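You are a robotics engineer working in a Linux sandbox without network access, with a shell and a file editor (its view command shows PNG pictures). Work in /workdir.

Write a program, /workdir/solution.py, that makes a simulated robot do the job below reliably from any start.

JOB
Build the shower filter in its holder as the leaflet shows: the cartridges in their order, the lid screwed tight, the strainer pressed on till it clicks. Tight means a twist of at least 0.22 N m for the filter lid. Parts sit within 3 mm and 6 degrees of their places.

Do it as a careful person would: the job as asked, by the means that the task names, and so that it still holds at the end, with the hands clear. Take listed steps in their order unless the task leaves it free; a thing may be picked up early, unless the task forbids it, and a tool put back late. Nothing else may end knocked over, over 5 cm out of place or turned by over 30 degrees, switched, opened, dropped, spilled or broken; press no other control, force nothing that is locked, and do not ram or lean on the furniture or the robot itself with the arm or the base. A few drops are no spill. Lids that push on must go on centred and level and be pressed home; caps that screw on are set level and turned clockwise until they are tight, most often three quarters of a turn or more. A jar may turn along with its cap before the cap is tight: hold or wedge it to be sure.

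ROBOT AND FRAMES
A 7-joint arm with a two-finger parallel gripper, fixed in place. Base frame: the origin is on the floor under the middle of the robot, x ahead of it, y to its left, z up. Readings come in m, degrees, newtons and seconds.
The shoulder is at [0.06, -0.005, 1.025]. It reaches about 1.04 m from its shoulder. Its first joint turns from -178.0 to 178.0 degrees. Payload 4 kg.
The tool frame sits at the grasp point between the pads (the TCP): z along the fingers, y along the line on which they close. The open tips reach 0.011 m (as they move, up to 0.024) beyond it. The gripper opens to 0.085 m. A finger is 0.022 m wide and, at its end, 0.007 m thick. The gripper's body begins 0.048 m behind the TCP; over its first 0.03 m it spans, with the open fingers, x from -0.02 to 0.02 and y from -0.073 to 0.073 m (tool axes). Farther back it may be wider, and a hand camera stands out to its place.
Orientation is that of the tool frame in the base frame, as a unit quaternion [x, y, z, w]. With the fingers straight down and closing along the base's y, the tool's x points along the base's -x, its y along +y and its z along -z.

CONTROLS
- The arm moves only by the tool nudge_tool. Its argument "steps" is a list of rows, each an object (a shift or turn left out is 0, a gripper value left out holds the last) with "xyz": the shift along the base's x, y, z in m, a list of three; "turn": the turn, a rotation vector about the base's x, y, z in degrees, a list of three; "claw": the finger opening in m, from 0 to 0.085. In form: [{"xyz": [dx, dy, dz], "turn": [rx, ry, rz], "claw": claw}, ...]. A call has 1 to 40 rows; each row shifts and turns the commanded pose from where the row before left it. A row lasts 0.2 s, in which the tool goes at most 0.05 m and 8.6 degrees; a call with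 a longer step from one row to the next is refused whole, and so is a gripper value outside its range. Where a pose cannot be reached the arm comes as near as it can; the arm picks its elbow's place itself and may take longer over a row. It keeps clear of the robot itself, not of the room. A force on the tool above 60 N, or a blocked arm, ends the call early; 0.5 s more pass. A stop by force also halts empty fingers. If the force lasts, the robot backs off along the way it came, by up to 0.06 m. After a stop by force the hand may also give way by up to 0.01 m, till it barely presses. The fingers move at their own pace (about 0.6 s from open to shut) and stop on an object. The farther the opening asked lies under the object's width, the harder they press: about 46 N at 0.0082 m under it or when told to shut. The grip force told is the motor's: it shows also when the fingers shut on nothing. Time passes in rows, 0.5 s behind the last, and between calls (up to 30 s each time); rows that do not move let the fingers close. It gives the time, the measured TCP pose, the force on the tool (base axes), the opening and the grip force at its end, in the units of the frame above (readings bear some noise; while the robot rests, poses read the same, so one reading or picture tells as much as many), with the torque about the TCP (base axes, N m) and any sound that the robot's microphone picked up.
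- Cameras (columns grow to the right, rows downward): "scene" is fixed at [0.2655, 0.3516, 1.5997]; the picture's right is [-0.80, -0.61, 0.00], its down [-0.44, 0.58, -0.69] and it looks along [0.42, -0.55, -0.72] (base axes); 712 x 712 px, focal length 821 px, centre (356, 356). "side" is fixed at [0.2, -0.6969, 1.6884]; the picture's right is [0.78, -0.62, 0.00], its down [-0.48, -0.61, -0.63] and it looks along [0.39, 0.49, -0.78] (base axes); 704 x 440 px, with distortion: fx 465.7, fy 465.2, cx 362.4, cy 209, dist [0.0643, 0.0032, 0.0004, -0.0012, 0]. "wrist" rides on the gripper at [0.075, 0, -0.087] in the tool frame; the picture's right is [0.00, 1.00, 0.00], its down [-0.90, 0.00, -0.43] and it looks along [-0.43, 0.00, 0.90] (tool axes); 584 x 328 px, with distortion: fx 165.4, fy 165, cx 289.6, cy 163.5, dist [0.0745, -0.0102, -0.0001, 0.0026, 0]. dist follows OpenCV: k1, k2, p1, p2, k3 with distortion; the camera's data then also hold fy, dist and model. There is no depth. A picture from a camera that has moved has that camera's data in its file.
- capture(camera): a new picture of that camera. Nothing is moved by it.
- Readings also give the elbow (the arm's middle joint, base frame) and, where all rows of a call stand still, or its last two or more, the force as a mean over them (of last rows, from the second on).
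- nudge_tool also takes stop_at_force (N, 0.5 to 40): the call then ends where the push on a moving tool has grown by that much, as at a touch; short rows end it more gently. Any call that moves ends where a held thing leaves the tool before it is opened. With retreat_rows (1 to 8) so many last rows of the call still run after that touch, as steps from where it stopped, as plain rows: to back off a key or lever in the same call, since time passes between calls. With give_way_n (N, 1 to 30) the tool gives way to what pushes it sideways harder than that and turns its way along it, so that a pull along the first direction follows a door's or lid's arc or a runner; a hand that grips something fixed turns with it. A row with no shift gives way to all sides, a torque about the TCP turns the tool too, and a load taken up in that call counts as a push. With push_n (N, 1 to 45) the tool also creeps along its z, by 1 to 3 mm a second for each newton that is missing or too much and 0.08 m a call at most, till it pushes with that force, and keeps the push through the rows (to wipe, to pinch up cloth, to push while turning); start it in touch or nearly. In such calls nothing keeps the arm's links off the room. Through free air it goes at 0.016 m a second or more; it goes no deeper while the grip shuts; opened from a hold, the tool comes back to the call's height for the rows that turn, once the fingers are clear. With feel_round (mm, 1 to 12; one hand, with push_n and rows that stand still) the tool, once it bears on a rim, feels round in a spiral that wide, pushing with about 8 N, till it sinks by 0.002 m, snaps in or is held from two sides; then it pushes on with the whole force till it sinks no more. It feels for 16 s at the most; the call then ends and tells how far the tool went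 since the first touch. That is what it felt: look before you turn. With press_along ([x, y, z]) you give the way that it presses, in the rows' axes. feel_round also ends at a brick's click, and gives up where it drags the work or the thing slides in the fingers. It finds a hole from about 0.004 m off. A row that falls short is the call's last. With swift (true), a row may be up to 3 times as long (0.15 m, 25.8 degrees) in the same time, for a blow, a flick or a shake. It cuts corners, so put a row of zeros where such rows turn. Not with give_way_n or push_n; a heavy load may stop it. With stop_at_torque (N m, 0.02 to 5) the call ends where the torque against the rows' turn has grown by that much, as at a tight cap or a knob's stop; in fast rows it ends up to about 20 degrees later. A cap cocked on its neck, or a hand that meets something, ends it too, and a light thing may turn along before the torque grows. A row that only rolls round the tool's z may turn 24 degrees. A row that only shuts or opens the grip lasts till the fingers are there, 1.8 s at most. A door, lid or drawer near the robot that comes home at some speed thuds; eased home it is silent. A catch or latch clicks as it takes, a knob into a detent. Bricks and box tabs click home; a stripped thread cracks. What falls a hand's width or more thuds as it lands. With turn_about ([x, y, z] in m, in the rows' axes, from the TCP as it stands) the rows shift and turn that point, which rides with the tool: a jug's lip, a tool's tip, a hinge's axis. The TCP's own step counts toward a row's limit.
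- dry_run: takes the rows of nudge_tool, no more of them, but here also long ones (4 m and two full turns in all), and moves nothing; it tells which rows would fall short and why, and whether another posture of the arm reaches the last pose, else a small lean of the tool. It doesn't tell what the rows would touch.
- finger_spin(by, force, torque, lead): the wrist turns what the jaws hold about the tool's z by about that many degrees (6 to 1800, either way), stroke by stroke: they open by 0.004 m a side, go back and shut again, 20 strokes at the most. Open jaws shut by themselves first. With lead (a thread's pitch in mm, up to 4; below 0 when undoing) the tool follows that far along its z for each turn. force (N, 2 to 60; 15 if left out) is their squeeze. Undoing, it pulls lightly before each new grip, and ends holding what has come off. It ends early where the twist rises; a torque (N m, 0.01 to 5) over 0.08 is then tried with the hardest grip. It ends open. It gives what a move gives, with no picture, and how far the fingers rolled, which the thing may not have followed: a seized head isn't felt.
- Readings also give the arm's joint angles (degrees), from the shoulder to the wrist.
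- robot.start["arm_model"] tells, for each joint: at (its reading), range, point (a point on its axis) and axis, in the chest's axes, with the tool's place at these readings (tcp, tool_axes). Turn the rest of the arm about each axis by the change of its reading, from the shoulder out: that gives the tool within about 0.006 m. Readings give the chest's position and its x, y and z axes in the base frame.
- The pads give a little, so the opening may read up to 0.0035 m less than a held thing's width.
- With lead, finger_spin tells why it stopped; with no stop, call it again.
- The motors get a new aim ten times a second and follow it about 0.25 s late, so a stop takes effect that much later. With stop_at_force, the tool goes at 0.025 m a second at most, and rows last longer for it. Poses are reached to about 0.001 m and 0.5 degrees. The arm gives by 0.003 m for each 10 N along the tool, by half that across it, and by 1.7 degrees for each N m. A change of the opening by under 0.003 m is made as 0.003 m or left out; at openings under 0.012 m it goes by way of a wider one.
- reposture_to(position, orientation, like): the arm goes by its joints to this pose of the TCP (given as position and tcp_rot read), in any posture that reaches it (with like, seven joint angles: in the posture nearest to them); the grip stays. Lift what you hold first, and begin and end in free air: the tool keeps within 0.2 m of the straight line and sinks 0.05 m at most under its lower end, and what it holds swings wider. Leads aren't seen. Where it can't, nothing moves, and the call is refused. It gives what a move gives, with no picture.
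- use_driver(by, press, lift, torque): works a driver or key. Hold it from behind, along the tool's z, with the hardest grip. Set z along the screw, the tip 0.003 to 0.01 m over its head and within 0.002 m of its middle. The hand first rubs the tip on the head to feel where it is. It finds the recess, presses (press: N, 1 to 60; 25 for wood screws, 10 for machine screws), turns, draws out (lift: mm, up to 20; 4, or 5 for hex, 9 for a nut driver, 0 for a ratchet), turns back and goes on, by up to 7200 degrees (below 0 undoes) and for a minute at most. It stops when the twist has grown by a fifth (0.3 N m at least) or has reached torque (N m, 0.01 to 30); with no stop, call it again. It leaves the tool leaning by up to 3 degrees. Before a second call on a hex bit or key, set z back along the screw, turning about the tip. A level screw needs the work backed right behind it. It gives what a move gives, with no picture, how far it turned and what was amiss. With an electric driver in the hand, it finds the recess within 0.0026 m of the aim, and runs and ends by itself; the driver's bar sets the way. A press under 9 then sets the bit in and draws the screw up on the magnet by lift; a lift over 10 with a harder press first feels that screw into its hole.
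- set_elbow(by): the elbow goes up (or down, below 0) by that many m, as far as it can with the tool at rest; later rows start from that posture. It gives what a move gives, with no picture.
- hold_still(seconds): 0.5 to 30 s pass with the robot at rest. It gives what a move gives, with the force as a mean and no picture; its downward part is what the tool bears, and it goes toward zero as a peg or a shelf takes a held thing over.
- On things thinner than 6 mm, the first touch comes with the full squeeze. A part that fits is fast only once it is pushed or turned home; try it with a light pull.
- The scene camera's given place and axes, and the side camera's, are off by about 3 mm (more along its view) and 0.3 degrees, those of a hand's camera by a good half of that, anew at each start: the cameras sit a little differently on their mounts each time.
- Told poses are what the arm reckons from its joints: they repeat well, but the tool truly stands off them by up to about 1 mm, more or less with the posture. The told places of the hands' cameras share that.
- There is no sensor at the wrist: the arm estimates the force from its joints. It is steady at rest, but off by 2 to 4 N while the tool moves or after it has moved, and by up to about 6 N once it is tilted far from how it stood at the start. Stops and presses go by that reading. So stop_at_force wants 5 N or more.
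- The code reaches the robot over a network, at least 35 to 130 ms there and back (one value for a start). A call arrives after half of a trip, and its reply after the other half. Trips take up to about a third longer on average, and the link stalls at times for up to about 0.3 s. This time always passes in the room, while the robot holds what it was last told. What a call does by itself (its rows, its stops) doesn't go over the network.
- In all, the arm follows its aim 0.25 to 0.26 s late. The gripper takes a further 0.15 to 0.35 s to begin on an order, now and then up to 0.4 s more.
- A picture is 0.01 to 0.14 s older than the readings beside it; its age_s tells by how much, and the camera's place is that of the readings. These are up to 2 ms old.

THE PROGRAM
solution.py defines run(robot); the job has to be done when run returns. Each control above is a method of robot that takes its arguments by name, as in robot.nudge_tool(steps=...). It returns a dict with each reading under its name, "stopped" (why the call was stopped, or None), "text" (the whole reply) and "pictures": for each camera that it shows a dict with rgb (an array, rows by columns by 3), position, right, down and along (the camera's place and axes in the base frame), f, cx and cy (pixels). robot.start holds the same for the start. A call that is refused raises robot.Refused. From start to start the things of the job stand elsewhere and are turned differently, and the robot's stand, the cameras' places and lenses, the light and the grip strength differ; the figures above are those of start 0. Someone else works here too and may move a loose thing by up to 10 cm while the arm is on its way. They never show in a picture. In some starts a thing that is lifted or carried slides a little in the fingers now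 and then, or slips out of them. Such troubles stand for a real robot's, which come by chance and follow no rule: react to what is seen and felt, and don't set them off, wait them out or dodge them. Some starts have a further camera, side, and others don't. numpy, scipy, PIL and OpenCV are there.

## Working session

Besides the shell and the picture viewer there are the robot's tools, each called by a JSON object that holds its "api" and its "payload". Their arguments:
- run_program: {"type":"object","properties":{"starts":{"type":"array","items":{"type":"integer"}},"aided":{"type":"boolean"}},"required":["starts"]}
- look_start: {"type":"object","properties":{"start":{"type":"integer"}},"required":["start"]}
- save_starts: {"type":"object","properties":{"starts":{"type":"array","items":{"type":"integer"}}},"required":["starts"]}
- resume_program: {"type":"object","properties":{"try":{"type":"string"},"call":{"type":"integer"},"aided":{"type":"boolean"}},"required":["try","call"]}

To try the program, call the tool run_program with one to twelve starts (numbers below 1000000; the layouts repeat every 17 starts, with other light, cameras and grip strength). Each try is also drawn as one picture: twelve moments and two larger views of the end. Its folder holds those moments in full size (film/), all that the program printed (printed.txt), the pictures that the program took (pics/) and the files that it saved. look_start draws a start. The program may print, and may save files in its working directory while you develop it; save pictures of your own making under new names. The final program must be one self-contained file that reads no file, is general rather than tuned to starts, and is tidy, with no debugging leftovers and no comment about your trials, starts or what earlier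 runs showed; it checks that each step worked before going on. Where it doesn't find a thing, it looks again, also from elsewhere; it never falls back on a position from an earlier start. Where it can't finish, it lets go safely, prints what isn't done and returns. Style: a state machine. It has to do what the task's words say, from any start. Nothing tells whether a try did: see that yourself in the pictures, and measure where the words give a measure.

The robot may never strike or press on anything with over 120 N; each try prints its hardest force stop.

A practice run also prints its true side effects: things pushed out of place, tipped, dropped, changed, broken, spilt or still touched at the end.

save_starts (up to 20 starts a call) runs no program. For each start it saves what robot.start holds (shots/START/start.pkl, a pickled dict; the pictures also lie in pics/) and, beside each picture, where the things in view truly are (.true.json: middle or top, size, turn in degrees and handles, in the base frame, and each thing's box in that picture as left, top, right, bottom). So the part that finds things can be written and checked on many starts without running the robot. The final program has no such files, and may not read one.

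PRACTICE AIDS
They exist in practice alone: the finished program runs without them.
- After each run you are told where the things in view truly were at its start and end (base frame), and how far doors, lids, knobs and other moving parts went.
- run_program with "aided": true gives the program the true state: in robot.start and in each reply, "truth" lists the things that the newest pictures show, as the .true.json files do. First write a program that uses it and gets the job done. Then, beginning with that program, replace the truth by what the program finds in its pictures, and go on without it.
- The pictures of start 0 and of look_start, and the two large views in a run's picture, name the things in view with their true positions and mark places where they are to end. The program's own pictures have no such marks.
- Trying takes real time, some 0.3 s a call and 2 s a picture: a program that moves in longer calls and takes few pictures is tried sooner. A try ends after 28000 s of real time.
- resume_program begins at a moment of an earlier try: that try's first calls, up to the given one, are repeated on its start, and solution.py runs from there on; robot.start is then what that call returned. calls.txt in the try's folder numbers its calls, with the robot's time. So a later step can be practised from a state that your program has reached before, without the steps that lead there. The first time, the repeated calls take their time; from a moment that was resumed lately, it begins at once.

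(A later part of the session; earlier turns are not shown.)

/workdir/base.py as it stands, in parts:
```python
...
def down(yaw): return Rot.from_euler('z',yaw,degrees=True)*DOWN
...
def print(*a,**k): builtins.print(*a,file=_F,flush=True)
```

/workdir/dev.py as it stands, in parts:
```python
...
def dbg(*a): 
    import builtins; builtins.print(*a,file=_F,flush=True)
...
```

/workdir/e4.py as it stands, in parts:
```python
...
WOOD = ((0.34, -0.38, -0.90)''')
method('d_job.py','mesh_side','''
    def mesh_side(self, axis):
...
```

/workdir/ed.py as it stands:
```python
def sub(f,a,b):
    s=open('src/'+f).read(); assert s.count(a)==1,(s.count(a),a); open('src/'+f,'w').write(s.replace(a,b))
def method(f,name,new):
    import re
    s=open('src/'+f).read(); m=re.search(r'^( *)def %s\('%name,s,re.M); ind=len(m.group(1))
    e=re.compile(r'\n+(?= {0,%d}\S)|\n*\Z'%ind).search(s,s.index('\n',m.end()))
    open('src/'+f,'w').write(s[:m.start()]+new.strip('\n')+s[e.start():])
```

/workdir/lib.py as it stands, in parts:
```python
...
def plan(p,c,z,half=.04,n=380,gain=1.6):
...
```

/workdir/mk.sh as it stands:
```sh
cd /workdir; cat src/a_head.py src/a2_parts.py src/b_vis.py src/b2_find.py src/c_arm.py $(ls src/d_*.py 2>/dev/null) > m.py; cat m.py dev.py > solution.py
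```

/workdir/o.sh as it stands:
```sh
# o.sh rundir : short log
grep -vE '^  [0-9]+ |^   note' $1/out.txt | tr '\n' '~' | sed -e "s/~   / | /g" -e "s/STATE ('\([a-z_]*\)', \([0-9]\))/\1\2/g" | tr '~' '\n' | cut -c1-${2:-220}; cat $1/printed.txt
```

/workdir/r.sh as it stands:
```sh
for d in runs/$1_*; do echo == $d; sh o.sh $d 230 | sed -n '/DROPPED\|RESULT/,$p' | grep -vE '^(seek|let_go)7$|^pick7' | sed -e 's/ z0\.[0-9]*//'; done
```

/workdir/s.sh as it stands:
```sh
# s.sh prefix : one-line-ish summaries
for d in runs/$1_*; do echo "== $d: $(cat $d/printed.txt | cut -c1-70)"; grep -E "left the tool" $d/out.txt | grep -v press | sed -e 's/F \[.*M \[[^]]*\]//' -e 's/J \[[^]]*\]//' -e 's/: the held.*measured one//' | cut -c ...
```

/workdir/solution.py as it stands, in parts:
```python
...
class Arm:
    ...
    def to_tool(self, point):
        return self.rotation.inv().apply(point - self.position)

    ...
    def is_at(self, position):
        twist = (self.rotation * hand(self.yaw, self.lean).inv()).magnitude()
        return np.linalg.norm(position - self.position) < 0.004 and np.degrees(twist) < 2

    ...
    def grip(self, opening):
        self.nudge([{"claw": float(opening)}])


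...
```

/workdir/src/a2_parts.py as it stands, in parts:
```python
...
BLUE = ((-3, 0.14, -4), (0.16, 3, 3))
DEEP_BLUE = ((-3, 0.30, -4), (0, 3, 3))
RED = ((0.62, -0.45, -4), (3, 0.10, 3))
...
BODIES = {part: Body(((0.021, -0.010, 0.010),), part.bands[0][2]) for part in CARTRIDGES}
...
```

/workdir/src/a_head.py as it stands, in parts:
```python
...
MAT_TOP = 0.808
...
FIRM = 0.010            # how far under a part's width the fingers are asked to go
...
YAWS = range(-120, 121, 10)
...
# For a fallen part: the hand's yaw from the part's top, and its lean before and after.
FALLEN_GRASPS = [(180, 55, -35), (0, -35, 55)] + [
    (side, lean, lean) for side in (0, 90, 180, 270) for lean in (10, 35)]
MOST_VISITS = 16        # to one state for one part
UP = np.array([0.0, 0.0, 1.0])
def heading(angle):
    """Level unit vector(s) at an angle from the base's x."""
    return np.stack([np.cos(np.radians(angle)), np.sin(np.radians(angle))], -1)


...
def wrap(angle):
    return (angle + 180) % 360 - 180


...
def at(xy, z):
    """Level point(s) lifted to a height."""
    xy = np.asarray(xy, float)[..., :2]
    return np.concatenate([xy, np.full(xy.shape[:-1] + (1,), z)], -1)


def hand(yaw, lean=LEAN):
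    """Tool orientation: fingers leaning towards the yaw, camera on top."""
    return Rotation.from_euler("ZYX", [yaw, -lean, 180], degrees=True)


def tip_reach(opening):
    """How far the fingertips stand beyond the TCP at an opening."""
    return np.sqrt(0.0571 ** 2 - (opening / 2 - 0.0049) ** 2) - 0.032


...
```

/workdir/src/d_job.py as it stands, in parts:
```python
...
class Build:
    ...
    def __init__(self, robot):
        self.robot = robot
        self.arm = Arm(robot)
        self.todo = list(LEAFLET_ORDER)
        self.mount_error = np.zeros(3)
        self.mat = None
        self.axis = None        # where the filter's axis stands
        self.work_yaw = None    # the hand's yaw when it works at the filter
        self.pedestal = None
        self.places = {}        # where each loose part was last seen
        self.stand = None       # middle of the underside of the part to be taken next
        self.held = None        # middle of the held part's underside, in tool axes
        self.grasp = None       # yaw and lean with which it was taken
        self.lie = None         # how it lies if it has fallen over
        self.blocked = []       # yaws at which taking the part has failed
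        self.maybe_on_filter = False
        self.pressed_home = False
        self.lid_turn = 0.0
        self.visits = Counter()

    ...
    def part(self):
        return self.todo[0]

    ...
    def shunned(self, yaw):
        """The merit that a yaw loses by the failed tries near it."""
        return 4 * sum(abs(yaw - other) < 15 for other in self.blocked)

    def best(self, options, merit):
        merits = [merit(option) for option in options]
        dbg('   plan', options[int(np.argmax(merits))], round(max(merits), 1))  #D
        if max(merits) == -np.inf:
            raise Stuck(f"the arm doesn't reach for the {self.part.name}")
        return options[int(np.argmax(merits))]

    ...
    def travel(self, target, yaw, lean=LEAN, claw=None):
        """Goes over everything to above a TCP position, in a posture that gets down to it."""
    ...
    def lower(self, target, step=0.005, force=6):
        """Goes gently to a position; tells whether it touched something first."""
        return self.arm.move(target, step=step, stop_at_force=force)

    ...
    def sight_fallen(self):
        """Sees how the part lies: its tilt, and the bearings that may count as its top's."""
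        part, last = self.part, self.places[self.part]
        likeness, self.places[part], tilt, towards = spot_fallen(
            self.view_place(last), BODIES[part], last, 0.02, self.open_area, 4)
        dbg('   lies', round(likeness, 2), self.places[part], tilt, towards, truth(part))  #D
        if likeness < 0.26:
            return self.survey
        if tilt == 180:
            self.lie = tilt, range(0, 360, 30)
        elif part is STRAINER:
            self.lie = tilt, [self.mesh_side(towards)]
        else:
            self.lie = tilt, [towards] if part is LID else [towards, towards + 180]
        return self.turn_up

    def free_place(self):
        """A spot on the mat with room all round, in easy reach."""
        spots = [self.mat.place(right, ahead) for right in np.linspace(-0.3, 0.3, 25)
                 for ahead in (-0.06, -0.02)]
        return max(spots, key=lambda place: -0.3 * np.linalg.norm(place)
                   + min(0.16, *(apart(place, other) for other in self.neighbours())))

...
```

{"api": "run_program", "payload": {"starts": [301,305,306,309,311], "aided": true}}

```text
start 301: the program ran to its end; ended at 403 s after 229 calls; force stops 0; side effects: none; picture: runs/044_start301/film.png
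truly, at the start (base frame, m): red seal middle [0.61, 0.049, 0.819], turned -91.0 degrees; white filter cartridge middle [0.489, -0.492, 0.818], turned -54.0 degrees; black filter cartridge middle [0.508, 0.014, 0.818], turned 123.0 degrees; orange filter cartridge middle [0.475, -0.342, 0.818], turned -65.0 degrees; clear sleeve middle [0.653, 0.224, 0.844], turned 65.0 degrees; filter lid middle [0.621, -0.189, 0.825], turned 11.0 degrees; blue strainer middle [0.551, -0.381, 0.816], turned 141.0 degrees; filter foot middle [0.567, -0.101, 0.868], turned -91.0 degrees; filter work board middle [0.552, -0.1, 0.812], turned -91.0 degrees; filter leaflet middle [0.771, -0.104, 0.933], turned -91.0 degrees; dabber dish middle [0.724, -0.388, 0.89], slid to -0.0 (shut 0.0, open 0.004); polish remover dabber middle [0.724, -0.388, 0.841], turned -91.0 degrees
truly, at the end (base frame, m): red seal middle [0.61, 0.049, 0.819], turned -91.0 degrees; white filter cartridge middle [0.492, -0.146, 0.818], turned 124.0 degrees; black filter cartridge middle [0.508, 0.014, 0.818], turned 123.0 degrees; orange filter cartridge middle [0.475, -0.342, 0.818], turned -65.0 degrees; clear sleeve middle [0.496, 0.103, 0.844], turned -171.0 degrees; filter lid middle [0.513, -0.248, 0.825], turned 3.0 degrees; blue strainer middle [0.495, 0.177, 0.816], turned -69.0 degrees; filter foot middle [0.568, -0.101, 0.868], turned -91.0 degrees; filter work board middle [0.552, -0.1, 0.812], turned -91.0 degrees; spare toothbrush head middle [0.723, 0.167, 0.838], turned -91.0 degrees; spare toothbrush head middle [0.723, 0.197, 0.838], turned -91.0 degrees; filter leaflet middle [0.771, -0.104, 0.933], turned -91.0 degrees; tweezers middle [0.734, 0.272, 0.803], turned -11.0 degrees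; eyelash curler middle [0.799, 0.256, 0.803], turned 7.0 degrees
truly, parts that move: dabber dish slides from 0 (shut) to 4 (open) mm: -0 at the start, -0 to -0 on the way, -0 at the end; nail care drawer slides from 0 (shut) to 425 (open) mm: 0 at the start, 0 to 0 on the way, 0 at the end; wax warmer dial turns from 0 (shut) to 140 (open) degrees: 0 at the start, 0 to 0 on the way, 0 at the end; makeup drawer slides from 0 (shut) to 425 (open) mm: 0 at the start, 0 to 0 on the way, 0 at the end; wax warmer lid turns from 0 (shut) to 100 (open) degrees: -0 at the start, -0 to -0 on the way, -0 at the end; sanitizer start button slides from 0 (shut) to 2 (open) mm: -0 at the start, -0 to -0 on the way, -0 at the end; sanitizer box lid turns from 0 (shut) to 100 (open) degrees: -0 at the start, -0 to -0 on the way, -0 at the end

start 305: the program ran to its end; ended at 551 s after 303 calls; force stops 0; side effects: none; picture: runs/044_start305/film.png
truly, at the start (base frame, m): red seal middle [0.738, 0.002, 0.819], turned -90.0 degrees; white filter cartridge middle [0.628, -0.113, 0.818], turned -120.0 degrees; black filter cartridge middle [0.684, 0.176, 0.818], turned 101.0 degrees; orange filter cartridge middle [0.74, -0.485, 0.818], turned 38.0 degrees; clear sleeve middle [0.673, 0.246, 0.844], turned -85.0 degrees; filter lid middle [0.656, -0.242, 0.825], turned 3.0 degrees; blue strainer middle [0.613, -0.445, 0.816], turned -4.0 degrees
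truly, at the end (base frame, m): red seal middle [0.738, 0.002, 0.819], turned -90.0 degrees; white filter cartridge middle [0.653, -0.056, 0.818], turned 129.0 degrees; black filter cartridge middle [0.684, 0.176, 0.818], turned 101.0 degrees; orange filter cartridge middle [0.74, -0.485, 0.818], turned 38.0 degrees; clear sleeve middle [0.624, -0.419, 0.844], turned -140.0 degrees; filter lid middle [0.624, -0.295, 0.825], turned -41.0 degrees; blue strainer middle [0.625, 0.056, 0.816], turned 11.0 degrees; dabber dish middle [0.859, -0.433, 0.89], slid to -0.0 (shut 0.0, open 0.004); filter foot middle [0.698, -0.148, 0.868], turned -90.0 degrees; polish remover dabber middle [0.859, -0.433, 0.841], turned -90.0 degrees; filter work board middle [0.683, -0.148, 0.812], turned -90.0 degrees; gel pot lid middle [0.859, -0.543, 0.827], turned -90.0 degrees; gel polish pot middle [0.859, -0.543, 0.811], turned -90.0 degrees; first false fingernail middle [0.859, -0.611, 0.82], turned -90.0 degrees; nail gel brush middle [0.919, -0.503, 0.805], turned 5.0 degrees; second false fingernail middle [0.859, -0.627, 0.82], turned -90.0 degrees
truly, parts that move: dabber dish slides from 0 (shut) to 4 (open) mm: -0 at the start, -0 to -0 on the way, -0 at the end; nail care drawer slides from 0 (shut) to 425 (open) mm: 0 at the start, 0 to 0 on the way, 0 at the end; wax warmer dial turns from 0 (shut) to 140 (open) degrees: 0 at the start, 0 to 0 on the way, 0 at the end; sanitizer start button slides from 0 (shut) to 2 (open) mm: -0 at the start, -0 to -0 on the way, -0 at the end; makeup drawer slides from 0 (shut) to 425 (open) mm: 0 at the start, 0 to 0 on the way, 0 at the end

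start 306: the program ran to its end; ended at 460 s after 301 calls; force stops 0; side effects: sf strainer on the floor; picture: runs/044_start306/film.png
truly, at the start (base frame, m): red seal middle [0.725, -0.13, 0.819], turned -97.0 degrees; white filter cartridge middle [0.581, -0.333, 0.818], turned 26.0 degrees; black filter cartridge middle [0.673, 0.123, 0.818], turned -164.0 degrees; orange filter cartridge middle [0.642, -0.636, 0.818], turned 112.0 degrees; clear sleeve middle [0.748, 0.105, 0.844], turned -113.0 degrees; filter lid middle [0.593, -0.223, 0.825], turned 74.0 degrees; blue strainer middle [0.669, -0.346, 0.816], turned 79.0 degrees
truly, at the end (base frame, m): red seal middle [0.725, -0.13, 0.819], turned -97.0 degrees; white filter cartridge middle [0.581, -0.333, 0.818], turned 26.0 degrees; black filter cartridge middle [0.598, 0.037, 0.818], turned 167.0 degrees; orange filter cartridge middle [0.642, -0.636, 0.818], turned 112.0 degrees; clear sleeve middle [0.566, -0.44, 0.835], turned -30.0 degrees; filter lid middle [0.606, -0.169, 0.825], turned -33.0 degrees; blue strainer middle [0.367, -0.317, 0.014], turned 58.0 degrees; filter foot middle [0.668, -0.275, 0.868], turned -96.0 degrees; dabber dish middle [0.796, -0.576, 0.89], slid to -0.0 (shut 0.0, open 0.004); filter work board middle [0.653, -0.273, 0.812], turned -96.0 degrees; polish remover dabber middle [0.796, -0.576, 0.841], turned -96.0 degrees; filter leaflet middle [0.87, -0.298, 0.933], turned -96.0 degrees; gel pot lid middle [0.784, -0.685, 0.827], turned -96.0 degrees; gel polish pot middle [0.784, -0.685, 0.811], turned -96.0 degrees; nail gel brush middle [0.848, -0.652, 0.805], turned -1.0 degrees; wax warmer dial middle [0.947, -0.452, 0.841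], turned to 0.0 degrees (shut 0.0, open 140.0)
truly, parts that move: dabber dish slides from 0 (shut) to 4 (open) mm: -0 at the start, -0 to -0 on the way, -0 at the end; nail care drawer slides from 0 (shut) to 425 (open) mm: 0 at the start, 0 to 0 on the way, 0 at the end; wax warmer dial turns from 0 (shut) to 140 (open) degrees: 0 at the start, 0 to 0 on the way, 0 at the end; wax warmer lid turns from 0 (shut) to 100 (open) degrees: -0 at the start, -0 to -0 on the way, -0 at the end; makeup drawer slides from 0 (shut) to 425 (open) mm: 0 at the start, 0 to 0 on the way, 0 at the end; roller set lid turns from 0 (shut) to 92 (open) degrees: -0 at the start, -0 to -0 on the way, -0 at the end; sanitizer start button slides from 0 (shut) to 2 (open) mm: -0 at the start, -0 to -0 on the way, -0 at the end

start 309: the program ran to its end; ended at 357 s after 214 calls; force stops 0; side effects: none; picture: runs/044_start309/film.png
truly, at the start (base frame, m): red seal middle [0.697, -0.069, 0.819], turned -94.0 degrees; white filter cartridge middle [0.587, -0.107, 0.818], turned 43.0 degrees; black filter cartridge middle [0.742, 0.192, 0.818], turned -17.0 degrees; orange filter cartridge middle [0.579, -0.404, 0.818], turned -149.0 degrees; clear sleeve middle [0.552, 0.001, 0.844], turned 56.0 degrees; filter lid middle [0.575, -0.477, 0.825], turned 5.0 degrees; blue strainer middle [0.554, -0.305, 0.816], turned -22.0 degrees
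truly, at the end (base frame, m): red seal middle [0.697, -0.069, 0.819], turned -94.0 degrees; white filter cartridge middle [0.587, -0.107, 0.818], turned 43.0 degrees; black filter cartridge middle [0.742, 0.192, 0.818], turned -17.0 degrees; orange filter cartridge middle [0.619, -0.411, 0.818], turned -173.0 degrees; clear sleeve middle [0.587, -0.012, 0.844], turned 62.0 degrees; filter lid middle [0.598, -0.342, 0.825], turned 154.0 degrees; blue strainer middle [0.633, 0.087, 0.816], turned 128.0 degrees; filter foot middle [0.646, -0.216, 0.868], turned -94.0 degrees; filter work board middle [0.632, -0.215, 0.812], turned -94.0 degrees; spare toothbrush head middle [0.816, 0.043, 0.838], turned -94.0 degrees; spare toothbrush head middle [0.818, 0.073, 0.838], turned -94.0 degrees; tweezers middle [0.833, 0.147, 0.803], turned -14.0 degrees; filter leaflet middle [0.85, -0.23, 0.933], turned -94.0 degrees; eyelash curler middle [0.897, 0.127, 0.803], turned 4.0 degrees; pacifier middle [0.841, 0.257, 0.823], turned -94.0 degrees
truly, parts that move: dabber dish slides from 0 (shut) to 4 (open) mm: -0 at the start, -0 to -0 on the way, -0 at the end; nail care drawer slides from 0 (shut) to 425 (open) mm: 0 at the start, 0 to 0 on the way, 0 at the end; wax warmer dial turns from 0 (shut) to 140 (open) degrees: 0 at the start, 0 to 0 on the way, 0 at the end; makeup drawer slides from 0 (shut) to 425 (open) mm: 0 at the start, 0 to 0 on the way, 0 at the end; sanitizer start button slides from 0 (shut) to 2 (open) mm: -0 at the start, -0 to -0 on the way, -0 at the end; roller set lid turns from 0 (shut) to 92 (open) degrees: -0 at the start, -0 to -0 on the way, -0 at the end

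start 311: the program ran to its end; ended at 671 s after 373 calls; force stops 0; side effects: none; picture: runs/044_start311/film.png
truly, at the start (base frame, m): red seal middle [0.615, 0.044, 0.819], turned -88.0 degrees; white filter cartridge middle [0.504, -0.242, 0.818], turned -59.0 degrees; black filter cartridge middle [0.462, -0.015, 0.818], turned -169.0 degrees; orange filter cartridge middle [0.57, -0.519, 0.818], turned -17.0 degrees; clear sleeve middle [0.495, 0.083, 0.844], turned -25.0 degrees; filter lid middle [0.51, -0.342, 0.825], turned -73.0 degrees; blue strainer middle [0.505, -0.148, 0.816], turned -172.0 degrees; filter foot middle [0.58, -0.107, 0.868], turned -88.0 degrees; filter work board middle [0.565, -0.108, 0.812], turned -88.0 degrees; filter leaflet middle [0.783, -0.1, 0.933], turned -88.0 degrees; spare toothbrush head middle [0.722, 0.168, 0.838], turned -88.0 degrees
truly, at the end (base frame, m): red seal middle [0.615, 0.044, 0.819], turned -88.0 degrees; white filter cartridge middle [0.545, -0.215, 0.818], turned 23.0 degrees; black filter cartridge middle [0.462, -0.015, 0.818], turned -169.0 degrees; orange filter cartridge middle [0.57, -0.519, 0.818], turned -17.0 degrees; clear sleeve middle [0.499, 0.095, 0.844], turned -78.0 degrees; filter lid middle [0.517, -0.384, 0.825], turned -71.0 degrees; blue strainer middle [0.496, 0.193, 0.816], turned -162.0 degrees; filter foot middle [0.58, -0.107, 0.868], turned -88.0 degrees; filter work board middle [0.565, -0.108, 0.812], turned -88.0 degrees; spare toothbrush head middle [0.722, 0.168, 0.838], turned -88.0 degrees; spare toothbrush head middle [0.721, 0.198, 0.838], turned -88.0 degrees; filter leaflet middle [0.783, -0.1, 0.933], turned -88.0 degrees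; tweezers middle [0.728, 0.274, 0.803], turned -8.0 degrees; eyelash curler middle [0.794, 0.26, 0.803], turned 10.0 degrees
truly, parts that move: dabber dish slides from 0 (shut) to 4 (open) mm: -0 at the start, -0 to -0 on the way, -0 at the end; nail care drawer slides from 0 (shut) to 425 (open) mm: 0 at the start, 0 to 0 on the way, 0 at the end; wax warmer dial turns from 0 (shut) to 140 (open) degrees: 0 at the start, 0 to 0 on the way, 0 at the end; makeup drawer slides from 0 (shut) to 425 (open) mm: 0 at the start, 0 to 0 on the way, 0 at the end
```

```bash
cd /workdir && cp final_v1.py solution.py; sh r.sh 044 | sed -e 's/ yaw [-0-9.]*//' | cut -c1-170
```

```text
== runs/044_start301
DROPPED blue strainer
survey7 | fallen? 0.71 [0.5398 0.1668] [180, 0] TRUE [0.539, 0.166] tilt 180
sight_fallen7 | lies 0.71 [0.5398 0.1668] 180 0 TRUE [0.539, 0.166] tilt 180
turn_up7 | plan (-60, 180, 55, -35) 30.7 | plan 100 21.2 | turned [1.3947 0.3892 1.8371] 0.0269
survey7 | fallen? 0.62 [0.4969 0.1785] [90, 105] TRUE [0.496, 0.179] tilt 90
sight_fallen7 | lies 0.63 [0.4955 0.1786] 90 96 TRUE [0.496, 0.179] tilt 90 | end 276 [[[-0.0293  0.2301 -0.3665]]]
turn_up7 | plan (96, 180, 55, -35) 28.4 | plan 100 21.2 | turned [-2.3604 -0.0944  0.9371] 0.0277
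RESULT blue strainer 11 TRUE [0.495, 0.177] tilt 0
DROPPED lid
RESULT lid 2 TRUE [0.513, -0.248] tilt 0
DROPPED white cartridge
survey7 | fallen? 0.7 [ 0.5311 -0.1642] [90, 90] TRUE [0.53, -0.166] tilt 90
sight_fallen7 | lies 0.75 [ 0.5311 -0.1655] 90 84 TRUE [0.53, -0.166] tilt 90
turn_up7 | plan (84, 180, 55, -35) 25.0 | plan -110 13.7 | turned [-0.8714  0.6628 -0.3629] 0.042
RESULT white cartridge 6 TRUE [0.492, -0.146] tilt 180
DROPPED clear sleeve
survey7 | fallen? 0.42 [0.5326 0.1211] [90, 90] TRUE [0.532, 0.119] tilt 90
sight_fallen7 | lies 0.56 [0.5327 0.1185] 90 96 TRUE [0.532, 0.119] tilt 90
turn_up7 | plan (96, 180, 55, -35) 28.7 | plan -70 21.5 | turned [-1.0343  0.5861  0.6078] 0.0529
RESULT clear sleeve 6 TRUE [0.496, 0.103] tilt 0
== runs/044_start305
DROPPED blue strainer
survey7 | fallen? 0.59 [0.6426 0.0399] [90, 15] TRUE [0.643, 0.04] tilt 87
sight_fallen7 | lies 0.55 [0.644  0.0413] 90 20 TRUE [0.643, 0.04] tilt 87 | end 200 [[[-0.5341  0.5806 -0.7272]]]
turn_up7 | plan (20, 0, 10, 10) 22.0 | plan -110 43.2 | turned [ 0.3526 -0.6766 14.    ] 0.0281
survey7 | fallen? 0.48 [0.6251 0.0574] [90, 60] TRUE [0.624, 0.054] tilt 87
sight_fallen7 | lies 0.63 [0.625  0.0546] 90 76 TRUE [0.624, 0.054] tilt 87 | end 256 [[[ 0.0421  0.0604 -0.4986]]]
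turn_up7 | plan (76, 180, 55, -35) 28.8 | plan 100 21.1 | turned [ 0.6932 -0.3038 -0.1629] 0.0281
RESULT blue strainer 11 TRUE [0.625, 0.056] tilt 0
DROPPED lid
survey7 | fallen? 0.31 [ 0.6582 -0.3061] [90, 75] TRUE [0.657, -0.307] tilt 90
sight_fallen7 | lies 0.36 [ 0.657  -0.3072] 90 72 TRUE [0.657, -0.307] tilt 90
turn_up7 | plan (-18, 270, 10, 10) 22.1 | plan 0 44.2 | turned [ 0.8334 -0.     -1.3935] 0.034
survey7 | fallen? 0.26 [ 0.6252 -0.2922] [90, 90] TRUE [0.625, -0.295] tilt 90
sight_fallen7 | lies 0.43 [ 0.6253 -0.2961] 90 88 TRUE [0.625, -0.295] tilt 90
turn_up7 | plan (88, 0, -35, 55) 28.6 | plan 20 22.0 | turned [ 0.934  -0.1759 -1.2222] 0.0531
RESULT lid 11 TRUE [0.624, -0.295] tilt 0
DROPPED white cartridge
RESULT white cartridge 1 TRUE [0.653, -0.056] tilt 180
DROPPED clear sleeve
survey7 | fallen? 0.44 [ 0.6553 -0.4455] [90, 75] TRUE [0.655, -0.446] tilt 90
sight_fallen7 | lies 0.61 [ 0.6564 -0.4471] 90 76 TRUE [0.655, -0.446] tilt 90
turn_up7 | plan (-104, 180, 55, -35) 28.7 | plan 120 19.0 | turned [0.5782 0.8684 1.3078] 0.0529
RESULT clear sleeve 6 TRUE [0.624, -0.419] tilt 0
== runs/044_start306
DROPPED blue strainer
survey7 | fallen? 0.0 [ 0.7137 -0.3151] [90, 60] TRUE [0.367, -0.317] z-0.001 tilt 87
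survey7 | fallen? 0.0 [ 0.7057 -0.4543] [90, 45] TRUE [0.367, -0.317] z-0.001 tilt 87
survey7 | fallen? 0.0 [ 0.7297 -0.3035] [90, 90] TRUE [0.367, -0.317] z-0.001 tilt 87
survey7 | fallen? 0.0 [ 0.73   -0.2842] [90, 75] TRUE [0.367, -0.317] z-0.001 tilt 87
survey7 | fallen? 0.0 [ 0.721  -0.2844] [90, 60] TRUE [0.367, -0.317] z-0.001 tilt 87
survey7 | fallen? 0.0 [ 0.7403 -0.3329] [180, 0] TRUE [0.367, -0.317] z-0.001 tilt 87
survey7 | fallen? 0.0 [ 0.7222 -0.3109] [90, 45] TRUE [0.367, -0.317] z-0.001 tilt 87
survey7 | fallen? 0.0 [ 0.7282 -0.286 ] [90, 75] TRUE [0.367, -0.317] z-0.001 tilt 87
survey7
RESULT blue strainer -1 TRUE [0.367, -0.317] z-0.001 tilt 87
DROPPED lid
survey7 | fallen? 0.35 [ 0.6455 -0.1795] [90, 90] TRUE [0.643, -0.179] tilt 90
sight_fallen7 | lies 0.47 [ 0.6441 -0.1796] 90 84 TRUE [0.643, -0.179] tilt 90
turn_up7 | plan (-96, 180, 55, -35) 29.6 | plan 100 21.2 | turned [ 0.2301 -2.5553  0.8589] 0.0552
RESULT lid 6 TRUE [0.606, -0.169] tilt 0
RESULT black cartridge STUCK the arm doesn't get where it should
RESULT clear sleeve STUCK the arm doesn't get where it should
== runs/044_start309
DROPPED blue strainer
survey7 | fallen? 0.61 [0.6358 0.0809] [180, 0] TRUE [0.633, 0.08] tilt 180
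sight_fallen7 | lies 0.68 [0.6341 0.0805] 180 0 TRUE [0.633, 0.08] tilt 180
turn_up7 | plan (-60, 180, 55, -35) 30.7 | plan 100 21.2 | turned [0.3904 0.5418 0.4371] 0.0267
survey7 | fallen? 0.63 [0.6367 0.0905] [90, 105] TRUE [0.636, 0.089] tilt 90
sight_fallen7 | lies 0.6 [0.6366 0.0891] 90 100 TRUE [0.636, 0.089] tilt 90 | end 100 [[[-0.4593  0.5801 -1.1335]]]
turn_up7 | plan (-80, 0, -35, 55) 24.5 | plan -40 21.8 | turned [ 0.8196 -0.2629  0.2218] 0.0277
RESULT blue strainer 11 TRUE [0.633, 0.087] tilt 0
DROPPED lid
RESULT lid 2 TRUE [0.598, -0.342] tilt 0
RESULT orange cartridge STUCK the arm doesn't get where it should
DROPPED clear sleeve
survey7 | fallen? 0.43 [ 0.636  -0.0381] [90, 90] TRUE [0.635, -0.038] tilt 90
sight_fallen7 | lies 0.65 [ 0.6358 -0.0383] 90 96 TRUE [0.635, -0.038] tilt 90
turn_up7 | plan (96, 0, -35, 55) 28.2 | plan -60 21.7 | turned [ 0.4029 -1.8312  0.4436] 0.0531
RESULT clear sleeve 6 TRUE [0.587, -0.012] tilt 0
== runs/044_start311
DROPPED blue strainer
survey7 | fallen? 0.59 [0.5487 0.1915] [180, 0] TRUE [0.545, 0.192] tilt 180
sight_fallen7 | lies 0.74 [0.5472 0.1927] 180 0 TRUE [0.545, 0.192] tilt 180
turn_up7 | plan (-60, 180, 55, -35) 30.6 | plan 100 21.3 | turned [ 0.6528 -0.8109 -1.5629] 0.0276
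survey7 | fallen? 0.59 [0.5008 0.1929] [90, 105] TRUE [0.5, 0.192] tilt 87
sight_fallen7 | lies 0.65 [0.5008 0.1929] 90 96 TRUE [0.5, 0.192] tilt 87 | end 276 [[[ 0.0303  0.086  -0.4405]]]
turn_up7 | plan (-84, 0, 10, 10) 21.4 | plan -90 43.3 | turned [-0.0954  0.9775 -0.5   ] 0.0281
survey7 | fallen? 0.67 [0.4997 0.1902] [90, 90] TRUE [0.498, 0.19] tilt 87
sight_fallen7 | lies 0.68 [0.4996 0.1915] 90 92 TRUE [0.498, 0.19] tilt 87 | end 272 [[[ 0.0261  0.1473 -0.3942]]]
turn_up7 | plan (-88, 0, 10, 10) 21.4 | plan -90 43.3 | turned [ 0.2046  0.3775 -0.9   ] 0.0281
survey7 | fallen? 0.65 [0.4993 0.1899] [90, 90] TRUE [0.498, 0.189] tilt 87
sight_fallen7 | lies 0.67 [0.5005 0.1911] 90 88 TRUE [0.498, 0.189] tilt 87 | end 268 [[[ 0.0309  0.1061 -0.3877]]]
turn_up7 | plan (88, 180, 10, 10) 21.4 | plan -40 43.8 | turned [-0.4537 -1.1108 -0.7   ] 0.0281
survey7 | fallen? 0.63 [0.4979 0.1886] [90, 135] TRUE [0.496, 0.189] tilt 87
sight_fallen7 | lies 0.69 [0.4979 0.1898] 90 140 TRUE [0.496, 0.189] tilt 87 | end 140 [[[ 0.0674  0.114  -0.4887]]]
turn_up7 | plan (140, 0, -35, 55) 29.9 | plan -60 21.6 | turned [-0.964   0.9861 -0.8782] 0.0271
RESULT blue strainer 26 TRUE [0.496, 0.193] tilt 0
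DROPPED lid
survey7 | fallen? 0.38 [ 0.5517 -0.3891] [90, 60] TRUE [0.552, -0.389] tilt 90
sight_fallen7 | lies 0.42 [ 0.5531 -0.3905] 90 56 TRUE [0.552, -0.389] tilt 90
turn_up7 | plan (56, 0, -35, 55) 30.5 | plan 10 22.2 | turned [ 1.1795 -0.1955  0.0778] 0.0547
RESULT lid 6 TRUE [0.517, -0.384] tilt 0
DROPPED white cartridge
RESULT white cartridge 1 TRUE [0.545, -0.215] tilt 180
DROPPED clear sleeve
survey7 | fallen? 0.46 [0.5387 0.1164] [90, 90] TRUE [0.54, 0.115] tilt 90
sight_fallen7 | lies 0.55 [0.5411 0.1162] 90 92 TRUE [0.54, 0.115] tilt 90
turn_up7 | plan (92, 0, -35, 55) 30.2 | plan -70 21.5 | turned [-0.8613 -0.4029 26.0436] 0.0432
survey7 | fallen? 0.46 [0.552  0.0976] [90, 90] TRUE [0.545, 0.096] tilt 90
sight_fallen7 | lies 0.56 [0.5464 0.096 ] 90 92 TRUE [0.545, 0.096] tilt 90
turn_up7 | plan (92, 0, -35, 55) 29.8 | plan -70 21.5 | turned [-0.7613  1.1971 -0.0564] 0.0533
RESULT clear sleeve 11 TRUE [0.499, 0.095] tilt 180
```

```bash
cd /workdir && python3 - <<'E'
from ed import *
sub('a2_parts.py','DEEP_BLUE = ((-3, 0.30, -4), (0, 3, 3))','DEEP_BLUE = ((-3, 0.36, -4), (-0.20, 3, 3))')
sub('a_head.py','''FALLEN_GRASPS = [(180, 55, -35), (0, -35, 55)] + [
    (side, lean, lean) for side in (0, 90, 180, 270) for lean in (10, 35)]
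''','''TURNING_GRASPS = [(180, 55, -35), (0, -35, 55)]
SHIFTING_GRASPS = [(side, lean, lean) for side in (0, 90, 180, 270) for lean in (10, 35)]
''')
method('d_job.py','turn_up','''
    def width(self, side):
        """The part's width between fingers that come from that side of its top."""
        return self.part.height if side % 180 else 2 * self.part.radius

    def fallen_merit(self, middle, top, grasp):
        """How good a grasp of a fallen part is; the more it turns the part, the better."""
        side, lean, new_lean = grasp
        merit = self.merit(middle - 0.010 * UP, wrap(top + side), self.width(side) + 0.012, lean)
        return merit + 0.15 * lean + 0.1 * abs(new_lean - lean)

    def take_fallen(self):
        """Grips the part so that the fingertips clear the mat now and when it is set down."""
        arm, body = self.arm, BODIES[self.part]
        tilt, bearings = self.lie
        before = body.middle(self.places[self.part], tilt)
        top, (side, lean, new_lean) = self.best(
            list(itertools.product(bearings, TURNING_GRASPS + SHIFTING_GRASPS)),
            lambda plan: self.fallen_merit(before, *plan) - self.shunned(plan[0] + plan[1][0]))
        yaw, width = wrap(top + side), self.width(side)
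        after = body.middle(self.free_place(), tilt - abs(new_lean - lean))
        past, to_top = hand(yaw, lean).apply([0, 0, 0.010]), at(heading(top), 0)
        tips = UP * max(past[2], MAT_TOP + 0.0115 - before[2])
        if new_lean != lean:
            tips += to_top * max(past @ to_top, MAT_TOP + 0.0115 - after[2])
        target = before + tips - hand(yaw, lean).apply([0, 0, tip_reach(width)])
        self.travel(target, yaw, lean, claw=min(width + 0.016, 0.085))
        self.lower(target)
        if arm.is_at(target):
            arm.grip(width - FIRM)
        if not -0.0035 < arm.opening - width < 0.006:
            self.blocked.append(yaw)
            return self.let_go
        self.landing = after, arm.to_tool(before), side, new_lean
        return self.set_down

    def set_down(self):
        """Sets the part down turned up by a right angle or, where the hand had no room
        or reach for that, as it lay but handier."""
        middle, held, side, lean = self.landing

        def merit(yaw):
            onward = TURNING_GRASPS if lean == self.arm.lean else []
            return self.fallen_merit(middle, yaw - side, (side, lean, lean)) + max(
                (self.fallen_merit(middle, yaw - side, grasp) for grasp in onward), default=0)

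        yaw = self.best(YAWS, merit)
        target = middle - hand(yaw, lean).apply(held)
        self.travel(target, yaw, lean)
        self.lower(target - 0.002 * UP)
        dbg('   turned', (self.arm.position - target) * 1000, self.arm.opening)  #D
        self.places[self.part] = middle[:2]
        return self.let_go
''')
sub('d_job.py','return self.turn_up','return self.take_fallen')
sub('d_job.py','abs(yaw - other) < 15','abs(wrap(yaw - other)) < 15')
sub('d_job.py','''        self.blocked = []       #''','''        self.landing = None     # where and how it is then to be set down
        self.blocked = []       #''')
E
sh mk.sh; cp final_v1.py solution.py
python3 - <<'E'
import re,glob,numpy as np,collections
D=collections.defaultdict(list)
for f in glob.glob('/workdir/runs/03[2-9]*/out.txt')+glob.glob('/workdir/runs/04[034]*/out.txt'):
    for l in open(f):
        m=re.match(r'\s+\d+ (\S+) t \S+ \[.*?\] F (\[.*?\])',l)
        if m: D[m[1]].append((round(float(np.linalg.norm(eval(m[2])))),f[14:26]))
for k,v in sorted(D.items(),key=lambda kv:-max(kv[1])[0])[:12]: print(k,len(v),sorted(v)[-3:])
E
```

```text
press_strainer/press 110 [(46, '035_start108'), (46, '040_start306'), (46, '040_start310')]
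move 25 [(6, '044_start311'), (6, '044_start311'), (41, '043_start307')]
seat_seal/press 178 [(24, '040_start309'), (26, '040_start308'), (35, '040_start303')]
let_go/grip 72 [(9, '032_start11/'), (10, '032_start11/'), (24, '043_start307')]
fit 14 [(12, '040_start306'), (13, '040_start306'), (17, '039_start200')]
pick_seal/touch_down/move 42 [(14, '032_start11/'), (14, '032_start11/'), (15, '032_start11/')]
fit/lower/move 190 [(9, '040_start311'), (10, '040_start303'), (14, '040_start304')]
loosen_seal/move 185 [(7, '034_start4/o'), (11, '034_start8/o'), (11, '035_start110')]
check_seat/feel_top/touch_filter/lower/move 366 [(7, '040_start306'), (8, '040_start306'), (9, '035_start112')]
until/turn_up/lower/move 72 [(6, '044_start311'), (7, '044_start311'), (8, '044_start311')]
loosen_seal/touch_down/lower/move 74 [(5, '035_start112'), (6, '040_start306'), (7, '040_start310')]
pick_seal/grip 28 [(6, '032_start11/'), (6, '032_start11/'), (7, '032_start11/')]
```

```bash
cd /workdir && sh mk.sh && python3 -m pyflakes m.py 2>/dev/null | grep -v "dbg\|truth" ; grep -v '#D$' m.py | awk 'length>100' | head
```

```text
(no output)
```

{"api": "run_program", "payload": {"starts": [200,307,306,320,321,322], "aided": true}}

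```text
start 200: the program ran to its end; ended at 710 s after 462 calls; force stops 0; side effects: none; picture: runs/045_start200/film.png
truly, at the start (base frame, m): red seal middle [0.613, 0.172, 0.819], turned -84.0 degrees; white filter cartridge middle [0.658, -0.045, 0.818], turned -104.0 degrees; black filter cartridge middle [0.444, 0.303, 0.818], turned -114.0 degrees; orange filter cartridge middle [0.676, -0.159, 0.818], turned 125.0 degrees; clear sleeve middle [0.613, 0.372, 0.844], turned 54.0 degrees; filter lid middle [0.502, 0.055, 0.825], turned -148.0 degrees; blue strainer middle [0.511, -0.353, 0.816], turned -161.0 degrees; filter foot middle [0.59, 0.018, 0.868], turned -83.0 degrees; filter work board middle [0.576, 0.016, 0.812], turned -83.0 degrees; dabber dish middle [0.783, -0.247, 0.89], slid to -0.0 (shut 0.0, open 0.004)
truly, at the end (base frame, m): red seal middle [0.591, 0.018, 0.841], turned -68.0 degrees; white filter cartridge middle [0.591, 0.018, 0.859], turned 135.0 degrees; black filter cartridge middle [0.591, 0.018, 0.879], turned -152.0 degrees; orange filter cartridge middle [0.591, 0.018, 0.899], turned 64.0 degrees; clear sleeve middle [0.591, 0.019, 0.88], turned 8.0 degrees; filter lid middle [0.591, 0.018, 0.929], turned 173.0 degrees; blue strainer middle [0.591, 0.018, 0.941], turned 147.0 degrees; filter foot middle [0.591, 0.018, 0.868], turned -86.0 degrees; filter work board middle [0.576, 0.016, 0.812], turned -83.0 degrees; filter leaflet middle [0.793, 0.041, 0.933], turned -83.0 degrees
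truly, parts that move: dabber dish slides from 0 (shut) to 4 (open) mm: -0 at the start, -0 to -0 on the way, -0 at the end; nail care drawer slides from 0 (shut) to 425 (open) mm: 0 at the start, 0 to 0 on the way, 0 at the end; roller set lid turns from 0 (shut) to 92 (open) degrees: -0 at the start, -0 to -0 on the way, -0 at the end; makeup drawer slides from 0 (shut) to 425 (open) mm: 0 at the start, 0 to 0 on the way, 0 at the end; sanitizer start button slides from 0 (shut) to 2 (open) mm: -0 at the start, -0 to -0 on the way, -0 at the end; wax warmer lid turns from 0 (shut) to 100 (open) degrees: -0 at the start, -0 to -0 on the way, -0 at the end
The shower filter is built.

start 307: the program ran to its end; ended at 721 s after 478 calls; force stops 0; side effects: none; picture: runs/045_start307/film.png
truly, at the start (base frame, m): red seal middle [0.686, 0.02, 0.819], turned -96.0 degrees; white filter cartridge middle [0.569, -0.192, 0.818], turned -14.0 degrees; black filter cartridge middle [0.579, 0.064, 0.818], turned -27.0 degrees; orange filter cartridge middle [0.517, -0.101, 0.818], turned 168.0 degrees; clear sleeve middle [0.699, 0.162, 0.844], turned 22.0 degrees; filter lid middle [0.613, -0.416, 0.825], turned 163.0 degrees; blue strainer middle [0.547, -0.272, 0.816], turned 94.0 degrees
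truly, at the end (base frame, m): red seal middle [0.632, -0.126, 0.841], turned -138.0 degrees; white filter cartridge middle [0.632, -0.125, 0.859], turned -26.0 degrees; black filter cartridge middle [0.631, -0.125, 0.879], turned 35.0 degrees; orange filter cartridge middle [0.631, -0.125, 0.899], turned 154.0 degrees; clear sleeve middle [0.631, -0.125, 0.88], turned 61.0 degrees; filter lid middle [0.631, -0.126, 0.929], turned 155.0 degrees; blue strainer middle [0.631, -0.126, 0.941], turned 110.0 degrees; filter foot middle [0.631, -0.126, 0.868], turned -98.0 degrees; filter work board middle [0.616, -0.124, 0.812], turned -96.0 degrees; filter leaflet middle [0.834, -0.146, 0.933], turned -96.0 degrees; dabber dish middle [0.764, -0.425, 0.89], slid to -0.0 (shut 0.0, open 0.004)
truly, parts that move: dabber dish slides from 0 (shut) to 4 (open) mm: -0 at the start, -0 to -0 on the way, -0 at the end; nail care drawer slides from 0 (shut) to 425 (open) mm: 0 at the start, 0 to 0 on the way, 0 at the end; roller set lid turns from 0 (shut) to 92 (open) degrees: -0 at the start, -0 to -0 on the way, -0 at the end; sanitizer start button slides from 0 (shut) to 2 (open) mm: -0 at the start, -0 to -0 on the way, -0 at the end; makeup drawer slides from 0 (shut) to 425 (open) mm: 0 at the start, 0 to 0 on the way, 0 at the end; wax warmer lid turns from 0 (shut) to 100 (open) degrees: -0 at the start, -0 to -0 on the way, -0 at the end
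The shower filter is built.

start 306: the program ran to its end; ended at 727 s after 503 calls; force stops 0; side effects: none; picture: runs/045_start306/film.png
truly, at the start (base frame, m): red seal middle [0.725, -0.13, 0.819], turned -97.0 degrees; white filter cartridge middle [0.581, -0.333, 0.818], turned 26.0 degrees; black filter cartridge middle [0.673, 0.123, 0.818], turned -164.0 degrees; orange filter cartridge middle [0.642, -0.636, 0.818], turned 112.0 degrees; clear sleeve middle [0.748, 0.105, 0.844], turned -113.0 degrees; filter lid middle [0.593, -0.223, 0.825], turned 74.0 degrees; blue strainer middle [0.669, -0.346, 0.816], turned 79.0 degrees
truly, at the end (base frame, m): red seal middle [0.669, -0.275, 0.841], turned -168.0 degrees; white filter cartridge middle [0.668, -0.275, 0.859], turned -46.0 degrees; black filter cartridge middle [0.668, -0.275, 0.879], turned 163.0 degrees; orange filter cartridge middle [0.668, -0.275, 0.899], turned 88.0 degrees; clear sleeve middle [0.668, -0.276, 0.88], turned -157.0 degrees; filter lid middle [0.668, -0.275, 0.929], turned -44.0 degrees; blue strainer middle [0.668, -0.275, 0.941], turned -20.0 degrees; filter foot middle [0.668, -0.275, 0.868], turned -99.0 degrees; filter work board middle [0.653, -0.273, 0.812], turned -96.0 degrees; filter leaflet middle [0.87, -0.298, 0.933], turned -96.0 degrees
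truly, parts that move: dabber dish slides from 0 (shut) to 4 (open) mm: -0 at the start, -0 to -0 on the way, -0 at the end; nail care drawer slides from 0 (shut) to 425 (open) mm: 0 at the start, 0 to 0 on the way, 0 at the end; wax warmer dial turns from 0 (shut) to 140 (open) degrees: 0 at the start, 0 to 0 on the way, 0 at the end; roller set lid turns from 0 (shut) to 92 (open) degrees: -0 at the start, -0 to -0 on the way, -0 at the end; sanitizer start button slides from 0 (shut) to 2 (open) mm: -0 at the start, -0 to -0 on the way, -0 at the end; makeup drawer slides from 0 (shut) to 425 (open) mm: 0 at the start, 0 to 0 on the way, 0 at the end; wax warmer lid turns from 0 (shut) to 100 (open) degrees: -0 at the start, -0 to -0 on the way, -0 at the end
The shower filter is built.

start 320: the program ran to its end; ended at 698 s after 469 calls; force stops 0; side effects: none; picture: runs/045_start320/film.png
truly, at the start (base frame, m): red seal middle [0.593, -0.002, 0.819], turned -93.0 degrees; white filter cartridge middle [0.452, -0.019, 0.818], turned 48.0 degrees; black filter cartridge middle [0.609, -0.081, 0.818], turned 140.0 degrees; orange filter cartridge middle [0.58, -0.437, 0.818], turned -79.0 degrees; clear sleeve middle [0.575, 0.236, 0.844], turned 96.0 degrees; filter lid middle [0.496, -0.251, 0.825], turned -20.0 degrees; blue strainer middle [0.568, -0.285, 0.816], turned -131.0 degrees; filter foot middle [0.545, -0.15, 0.868], turned -93.0 degrees
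truly, at the end (base frame, m): red seal middle [0.546, -0.149, 0.841], turned -14.0 degrees; white filter cartridge middle [0.546, -0.149, 0.859], turned 110.0 degrees; black filter cartridge middle [0.546, -0.15, 0.879], turned -123.0 degrees; orange filter cartridge middle [0.546, -0.15, 0.899], turned -59.0 degrees; clear sleeve middle [0.546, -0.149, 0.88], turned 121.0 degrees; filter lid middle [0.545, -0.15, 0.929], turned -66.0 degrees; blue strainer middle [0.545, -0.15, 0.941], turned -122.0 degrees; filter foot middle [0.545, -0.15, 0.868], turned -95.0 degrees; filter work board middle [0.53, -0.149, 0.812], turned -93.0 degrees; filter leaflet middle [0.749, -0.16, 0.933], turned -93.0 degrees
truly, parts that move: dabber dish slides from 0 (shut) to 4 (open) mm: -0 at the start, -0 to -0 on the way, -0 at the end; nail care drawer slides from 0 (shut) to 425 (open) mm: 0 at the start, 0 to 0 on the way, 0 at the end; roller set lid turns from 0 (shut) to 92 (open) degrees: -0 at the start, -0 to -0 on the way, -0 at the end; makeup drawer slides from 0 (shut) to 425 (open) mm: 0 at the start, 0 to 0 on the way, 0 at the end; sanitizer start button slides from 0 (shut) to 2 (open) mm: -0 at the start, -0 to -0 on the way, -0 at the end
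The shower filter is built.

start 321: the program ran to its end; ended at 659 s after 437 calls; force stops 0; side effects: none; picture: runs/045_start321/film.png
truly, at the start (base frame, m): red seal middle [0.578, 0.07, 0.819], turned -84.0 degrees; white filter cartridge middle [0.55, -0.28, 0.818], turned 22.0 degrees; black filter cartridge middle [0.435, 0.027, 0.818], turned 165.0 degrees; orange filter cartridge middle [0.478, -0.276, 0.818], turned 121.0 degrees; clear sleeve middle [0.539, 0.289, 0.844], turned -11.0 degrees; filter lid middle [0.519, -0.389, 0.825], turned -131.0 degrees; blue strainer middle [0.498, -0.147, 0.816], turned 98.0 degrees; filter foot middle [0.554, -0.084, 0.868], turned -84.0 degrees; filter work board middle [0.539, -0.085, 0.812], turned -84.0 degrees; spare toothbrush head middle [0.675, 0.201, 0.838], turned -84.0 degrees; spare toothbrush head middle [0.672, 0.231, 0.838], turned -84.0 degrees; filter leaflet middle [0.757, -0.062, 0.933], turned -84.0 degrees; tweezers middle [0.674, 0.307, 0.803], turned -4.0 degrees
truly, at the end (base frame, m): red seal middle [0.555, -0.083, 0.841], turned -25.0 degrees; white filter cartridge middle [0.554, -0.084, 0.859], turned 40.0 degrees; black filter cartridge middle [0.555, -0.083, 0.879], turned 113.0 degrees; orange filter cartridge middle [0.554, -0.083, 0.899], turned 138.0 degrees; clear sleeve middle [0.555, -0.083, 0.88], turned 25.0 degrees; filter lid middle [0.554, -0.084, 0.929], turned -161.0 degrees; blue strainer middle [0.554, -0.084, 0.941], turned 68.0 degrees; filter foot middle [0.554, -0.084, 0.868], turned -87.0 degrees; filter work board middle [0.54, -0.085, 0.812], turned -84.0 degrees; filter leaflet middle [0.757, -0.062, 0.933],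 turned -84.0 degrees
truly, parts that move: dabber dish slides from 0 (shut) to 4 (open) mm: -0 at the start, -0 to -0 on the way, -0 at the end; nail care drawer slides from 0 (shut) to 425 (open) mm: 0 at the start, 0 to 0 on the way, 0 at the end; roller set lid turns from 0 (shut) to 92 (open) degrees: -0 at the start, -0 to -0 on the way, -0 at the end; makeup drawer slides from 0 (shut) to 425 (open) mm: 0 at the start, 0 to 0 on the way, 0 at the end; sanitizer start button slides from 0 (shut) to 2 (open) mm: -0 at the start, -0 to -0 on the way, -0 at the end; wax warmer lid turns from 0 (shut) to 100 (open) degrees: -0 at the start, -0 to -0 on the way, -0 at the end
The shower filter is built.

start 322: the program ran to its end; ended at 665 s after 452 calls; force stops 0; side effects: none; picture: runs/045_start322/film.png
truly, at the start (base frame, m): red seal middle [0.738, 0.002, 0.819], turned -90.0 degrees; white filter cartridge middle [0.628, -0.113, 0.818], turned -120.0 degrees; black filter cartridge middle [0.684, 0.176, 0.818], turned 101.0 degrees; orange filter cartridge middle [0.74, -0.485, 0.818], turned 38.0 degrees; clear sleeve middle [0.673, 0.246, 0.844], turned -85.0 degrees; filter lid middle [0.656, -0.242, 0.825], turned 3.0 degrees; blue strainer middle [0.613, -0.445, 0.816], turned -4.0 degrees
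truly, at the end (base frame, m): red seal middle [0.698, -0.148, 0.841], turned -30.0 degrees; white filter cartridge middle [0.697, -0.148, 0.859], turned -61.0 degrees; black filter cartridge middle [0.697, -0.149, 0.879], turned 27.0 degrees; orange filter cartridge middle [0.697, -0.148, 0.899], turned 65.0 degrees; clear sleeve middle [0.698, -0.148, 0.88], turned -60.0 degrees; filter lid middle [0.698, -0.148, 0.929], turned -68.0 degrees; blue strainer middle [0.698, -0.148, 0.941], turned 16.0 degrees; filter foot middle [0.698, -0.148, 0.868], turned -93.0 degrees; filter work board middle [0.683, -0.148, 0.812], turned -90.0 degrees; filter leaflet middle [0.901, -0.148, 0.933], turned -90.0 degrees; dabber dish middle [0.859, -0.433, 0.89], slid to -0.0 (shut 0.0, open 0.004)
truly, parts that move: dabber dish slides from 0 (shut) to 4 (open) mm: -0 at the start, -0 to -0 on the way, -0 at the end; nail care drawer slides from 0 (shut) to 425 (open) mm: 0 at the start, 0 to 0 on the way, 0 at the end; roller set lid turns from 0 (shut) to 92 (open) degrees: -0 at the start, -0 to -0 on the way, -0 at the end; makeup drawer slides from 0 (shut) to 425 (open) mm: 0 at the start, 0 to 0 on the way, 0 at the end; sanitizer start button slides from 0 (shut) to 2 (open) mm: -0 at the start, -0 to -0 on the way, -0 at the end; wax warmer lid turns from 0 (shut) to 100 (open) degrees: -0 at the start, -0 to -0 on the way, -0 at the end; wax warmer dial turns from 0 (shut) to 140 (open) degrees: 0 at the start, 0 to 0 on the way, 0 at the end; hair styling drawer slides from 0 (shut) to 425 (open) mm: 0 at the start, 0 to 0 on the way, 0 at the end
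The shower filter is built.
```

```bash
cd /workdir && cp final_v1.py solution.py; sh s.sh 045; grep -hE "fallen\?|   lies|   turned|   end" runs/045*/out.txt | cut -c1-120
```

```text
== runs/045_start200: The shower filter is built.
  293 carry/travel/rise/move t 415.9 [0.4971, 0.057, 0.9604]  w 0.0452 0.0  stopped in row 4
carry2 x2, pick2 x2, seek2 x2, survey7 x2, 1452:0.2 1464:0.29 1476:0.39 1488:0.39 P22 P20 P32 
== runs/045_start306: The shower filter is built.
  75 pick_seal/pinch_seal/move t 83.9 [0.7171, -0.1479, 0.8643]  w 0.0 32.1  stopped in row 5
  224 carry/travel/rise/move t 293.2 [0.6387, -0.6318, 1.0045]  w 0.032 0.1  stopped in row 5
  309 carry/travel/rise/move t 412.6 [0.5907, -0.2198, 0.9599]  w 0.0452 0.0  stopped in row 4
  328 carry/travel/rise/move t 438.9 [0.5878, -0.2235, 0.959]  w 0.0448 0.0  stopped in row 4
carry2 x3, carry4 x2, let_go2 x2, pick2 x3, pick4 x2, pick_seal7 x2, put_back2 x2, seek2 x3, seek4 x2, seek7 x2, 1452:0.15 1464:0.34 1476:0.42 1487:0.46 P22 P20 P32 P45 
== runs/045_start307: The shower filter is built.
  78 fit_seal/travel/rise/move t 94.3 [0.6899, 0.001, 1.0141]  w 0.0 36.1  stopped in row 4 heard=thud
fit_seal7 x2, let_go7 x2, pick_seal7 x2, put_back7 x2, seek7 x5, 1440:0.13 1452:0.33 1463:0.31 1475:0.66 P22 P20 P32 
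== runs/045_start320: The shower filter is built.
check_seal7 x2, pick6 x2, seat_seal7 x2, seek6 x3, 1464:0.08 1476:0.33 1487:0.41 1499:0.47 P22 P22 P20 P32 
== runs/045_start321: The shower filter is built.
pick1 x2, seek1 x2, 1463:0.19 1475:0.29 1487:0.38 1499:0.75 P22 P20 P32 
== runs/045_start322: The shower filter is built.
pick4 x2, seek4 x3, survey7 x2, 1452:0.26 1464:0.26 1475:0.4 1487:0.45 P22 P20 
```

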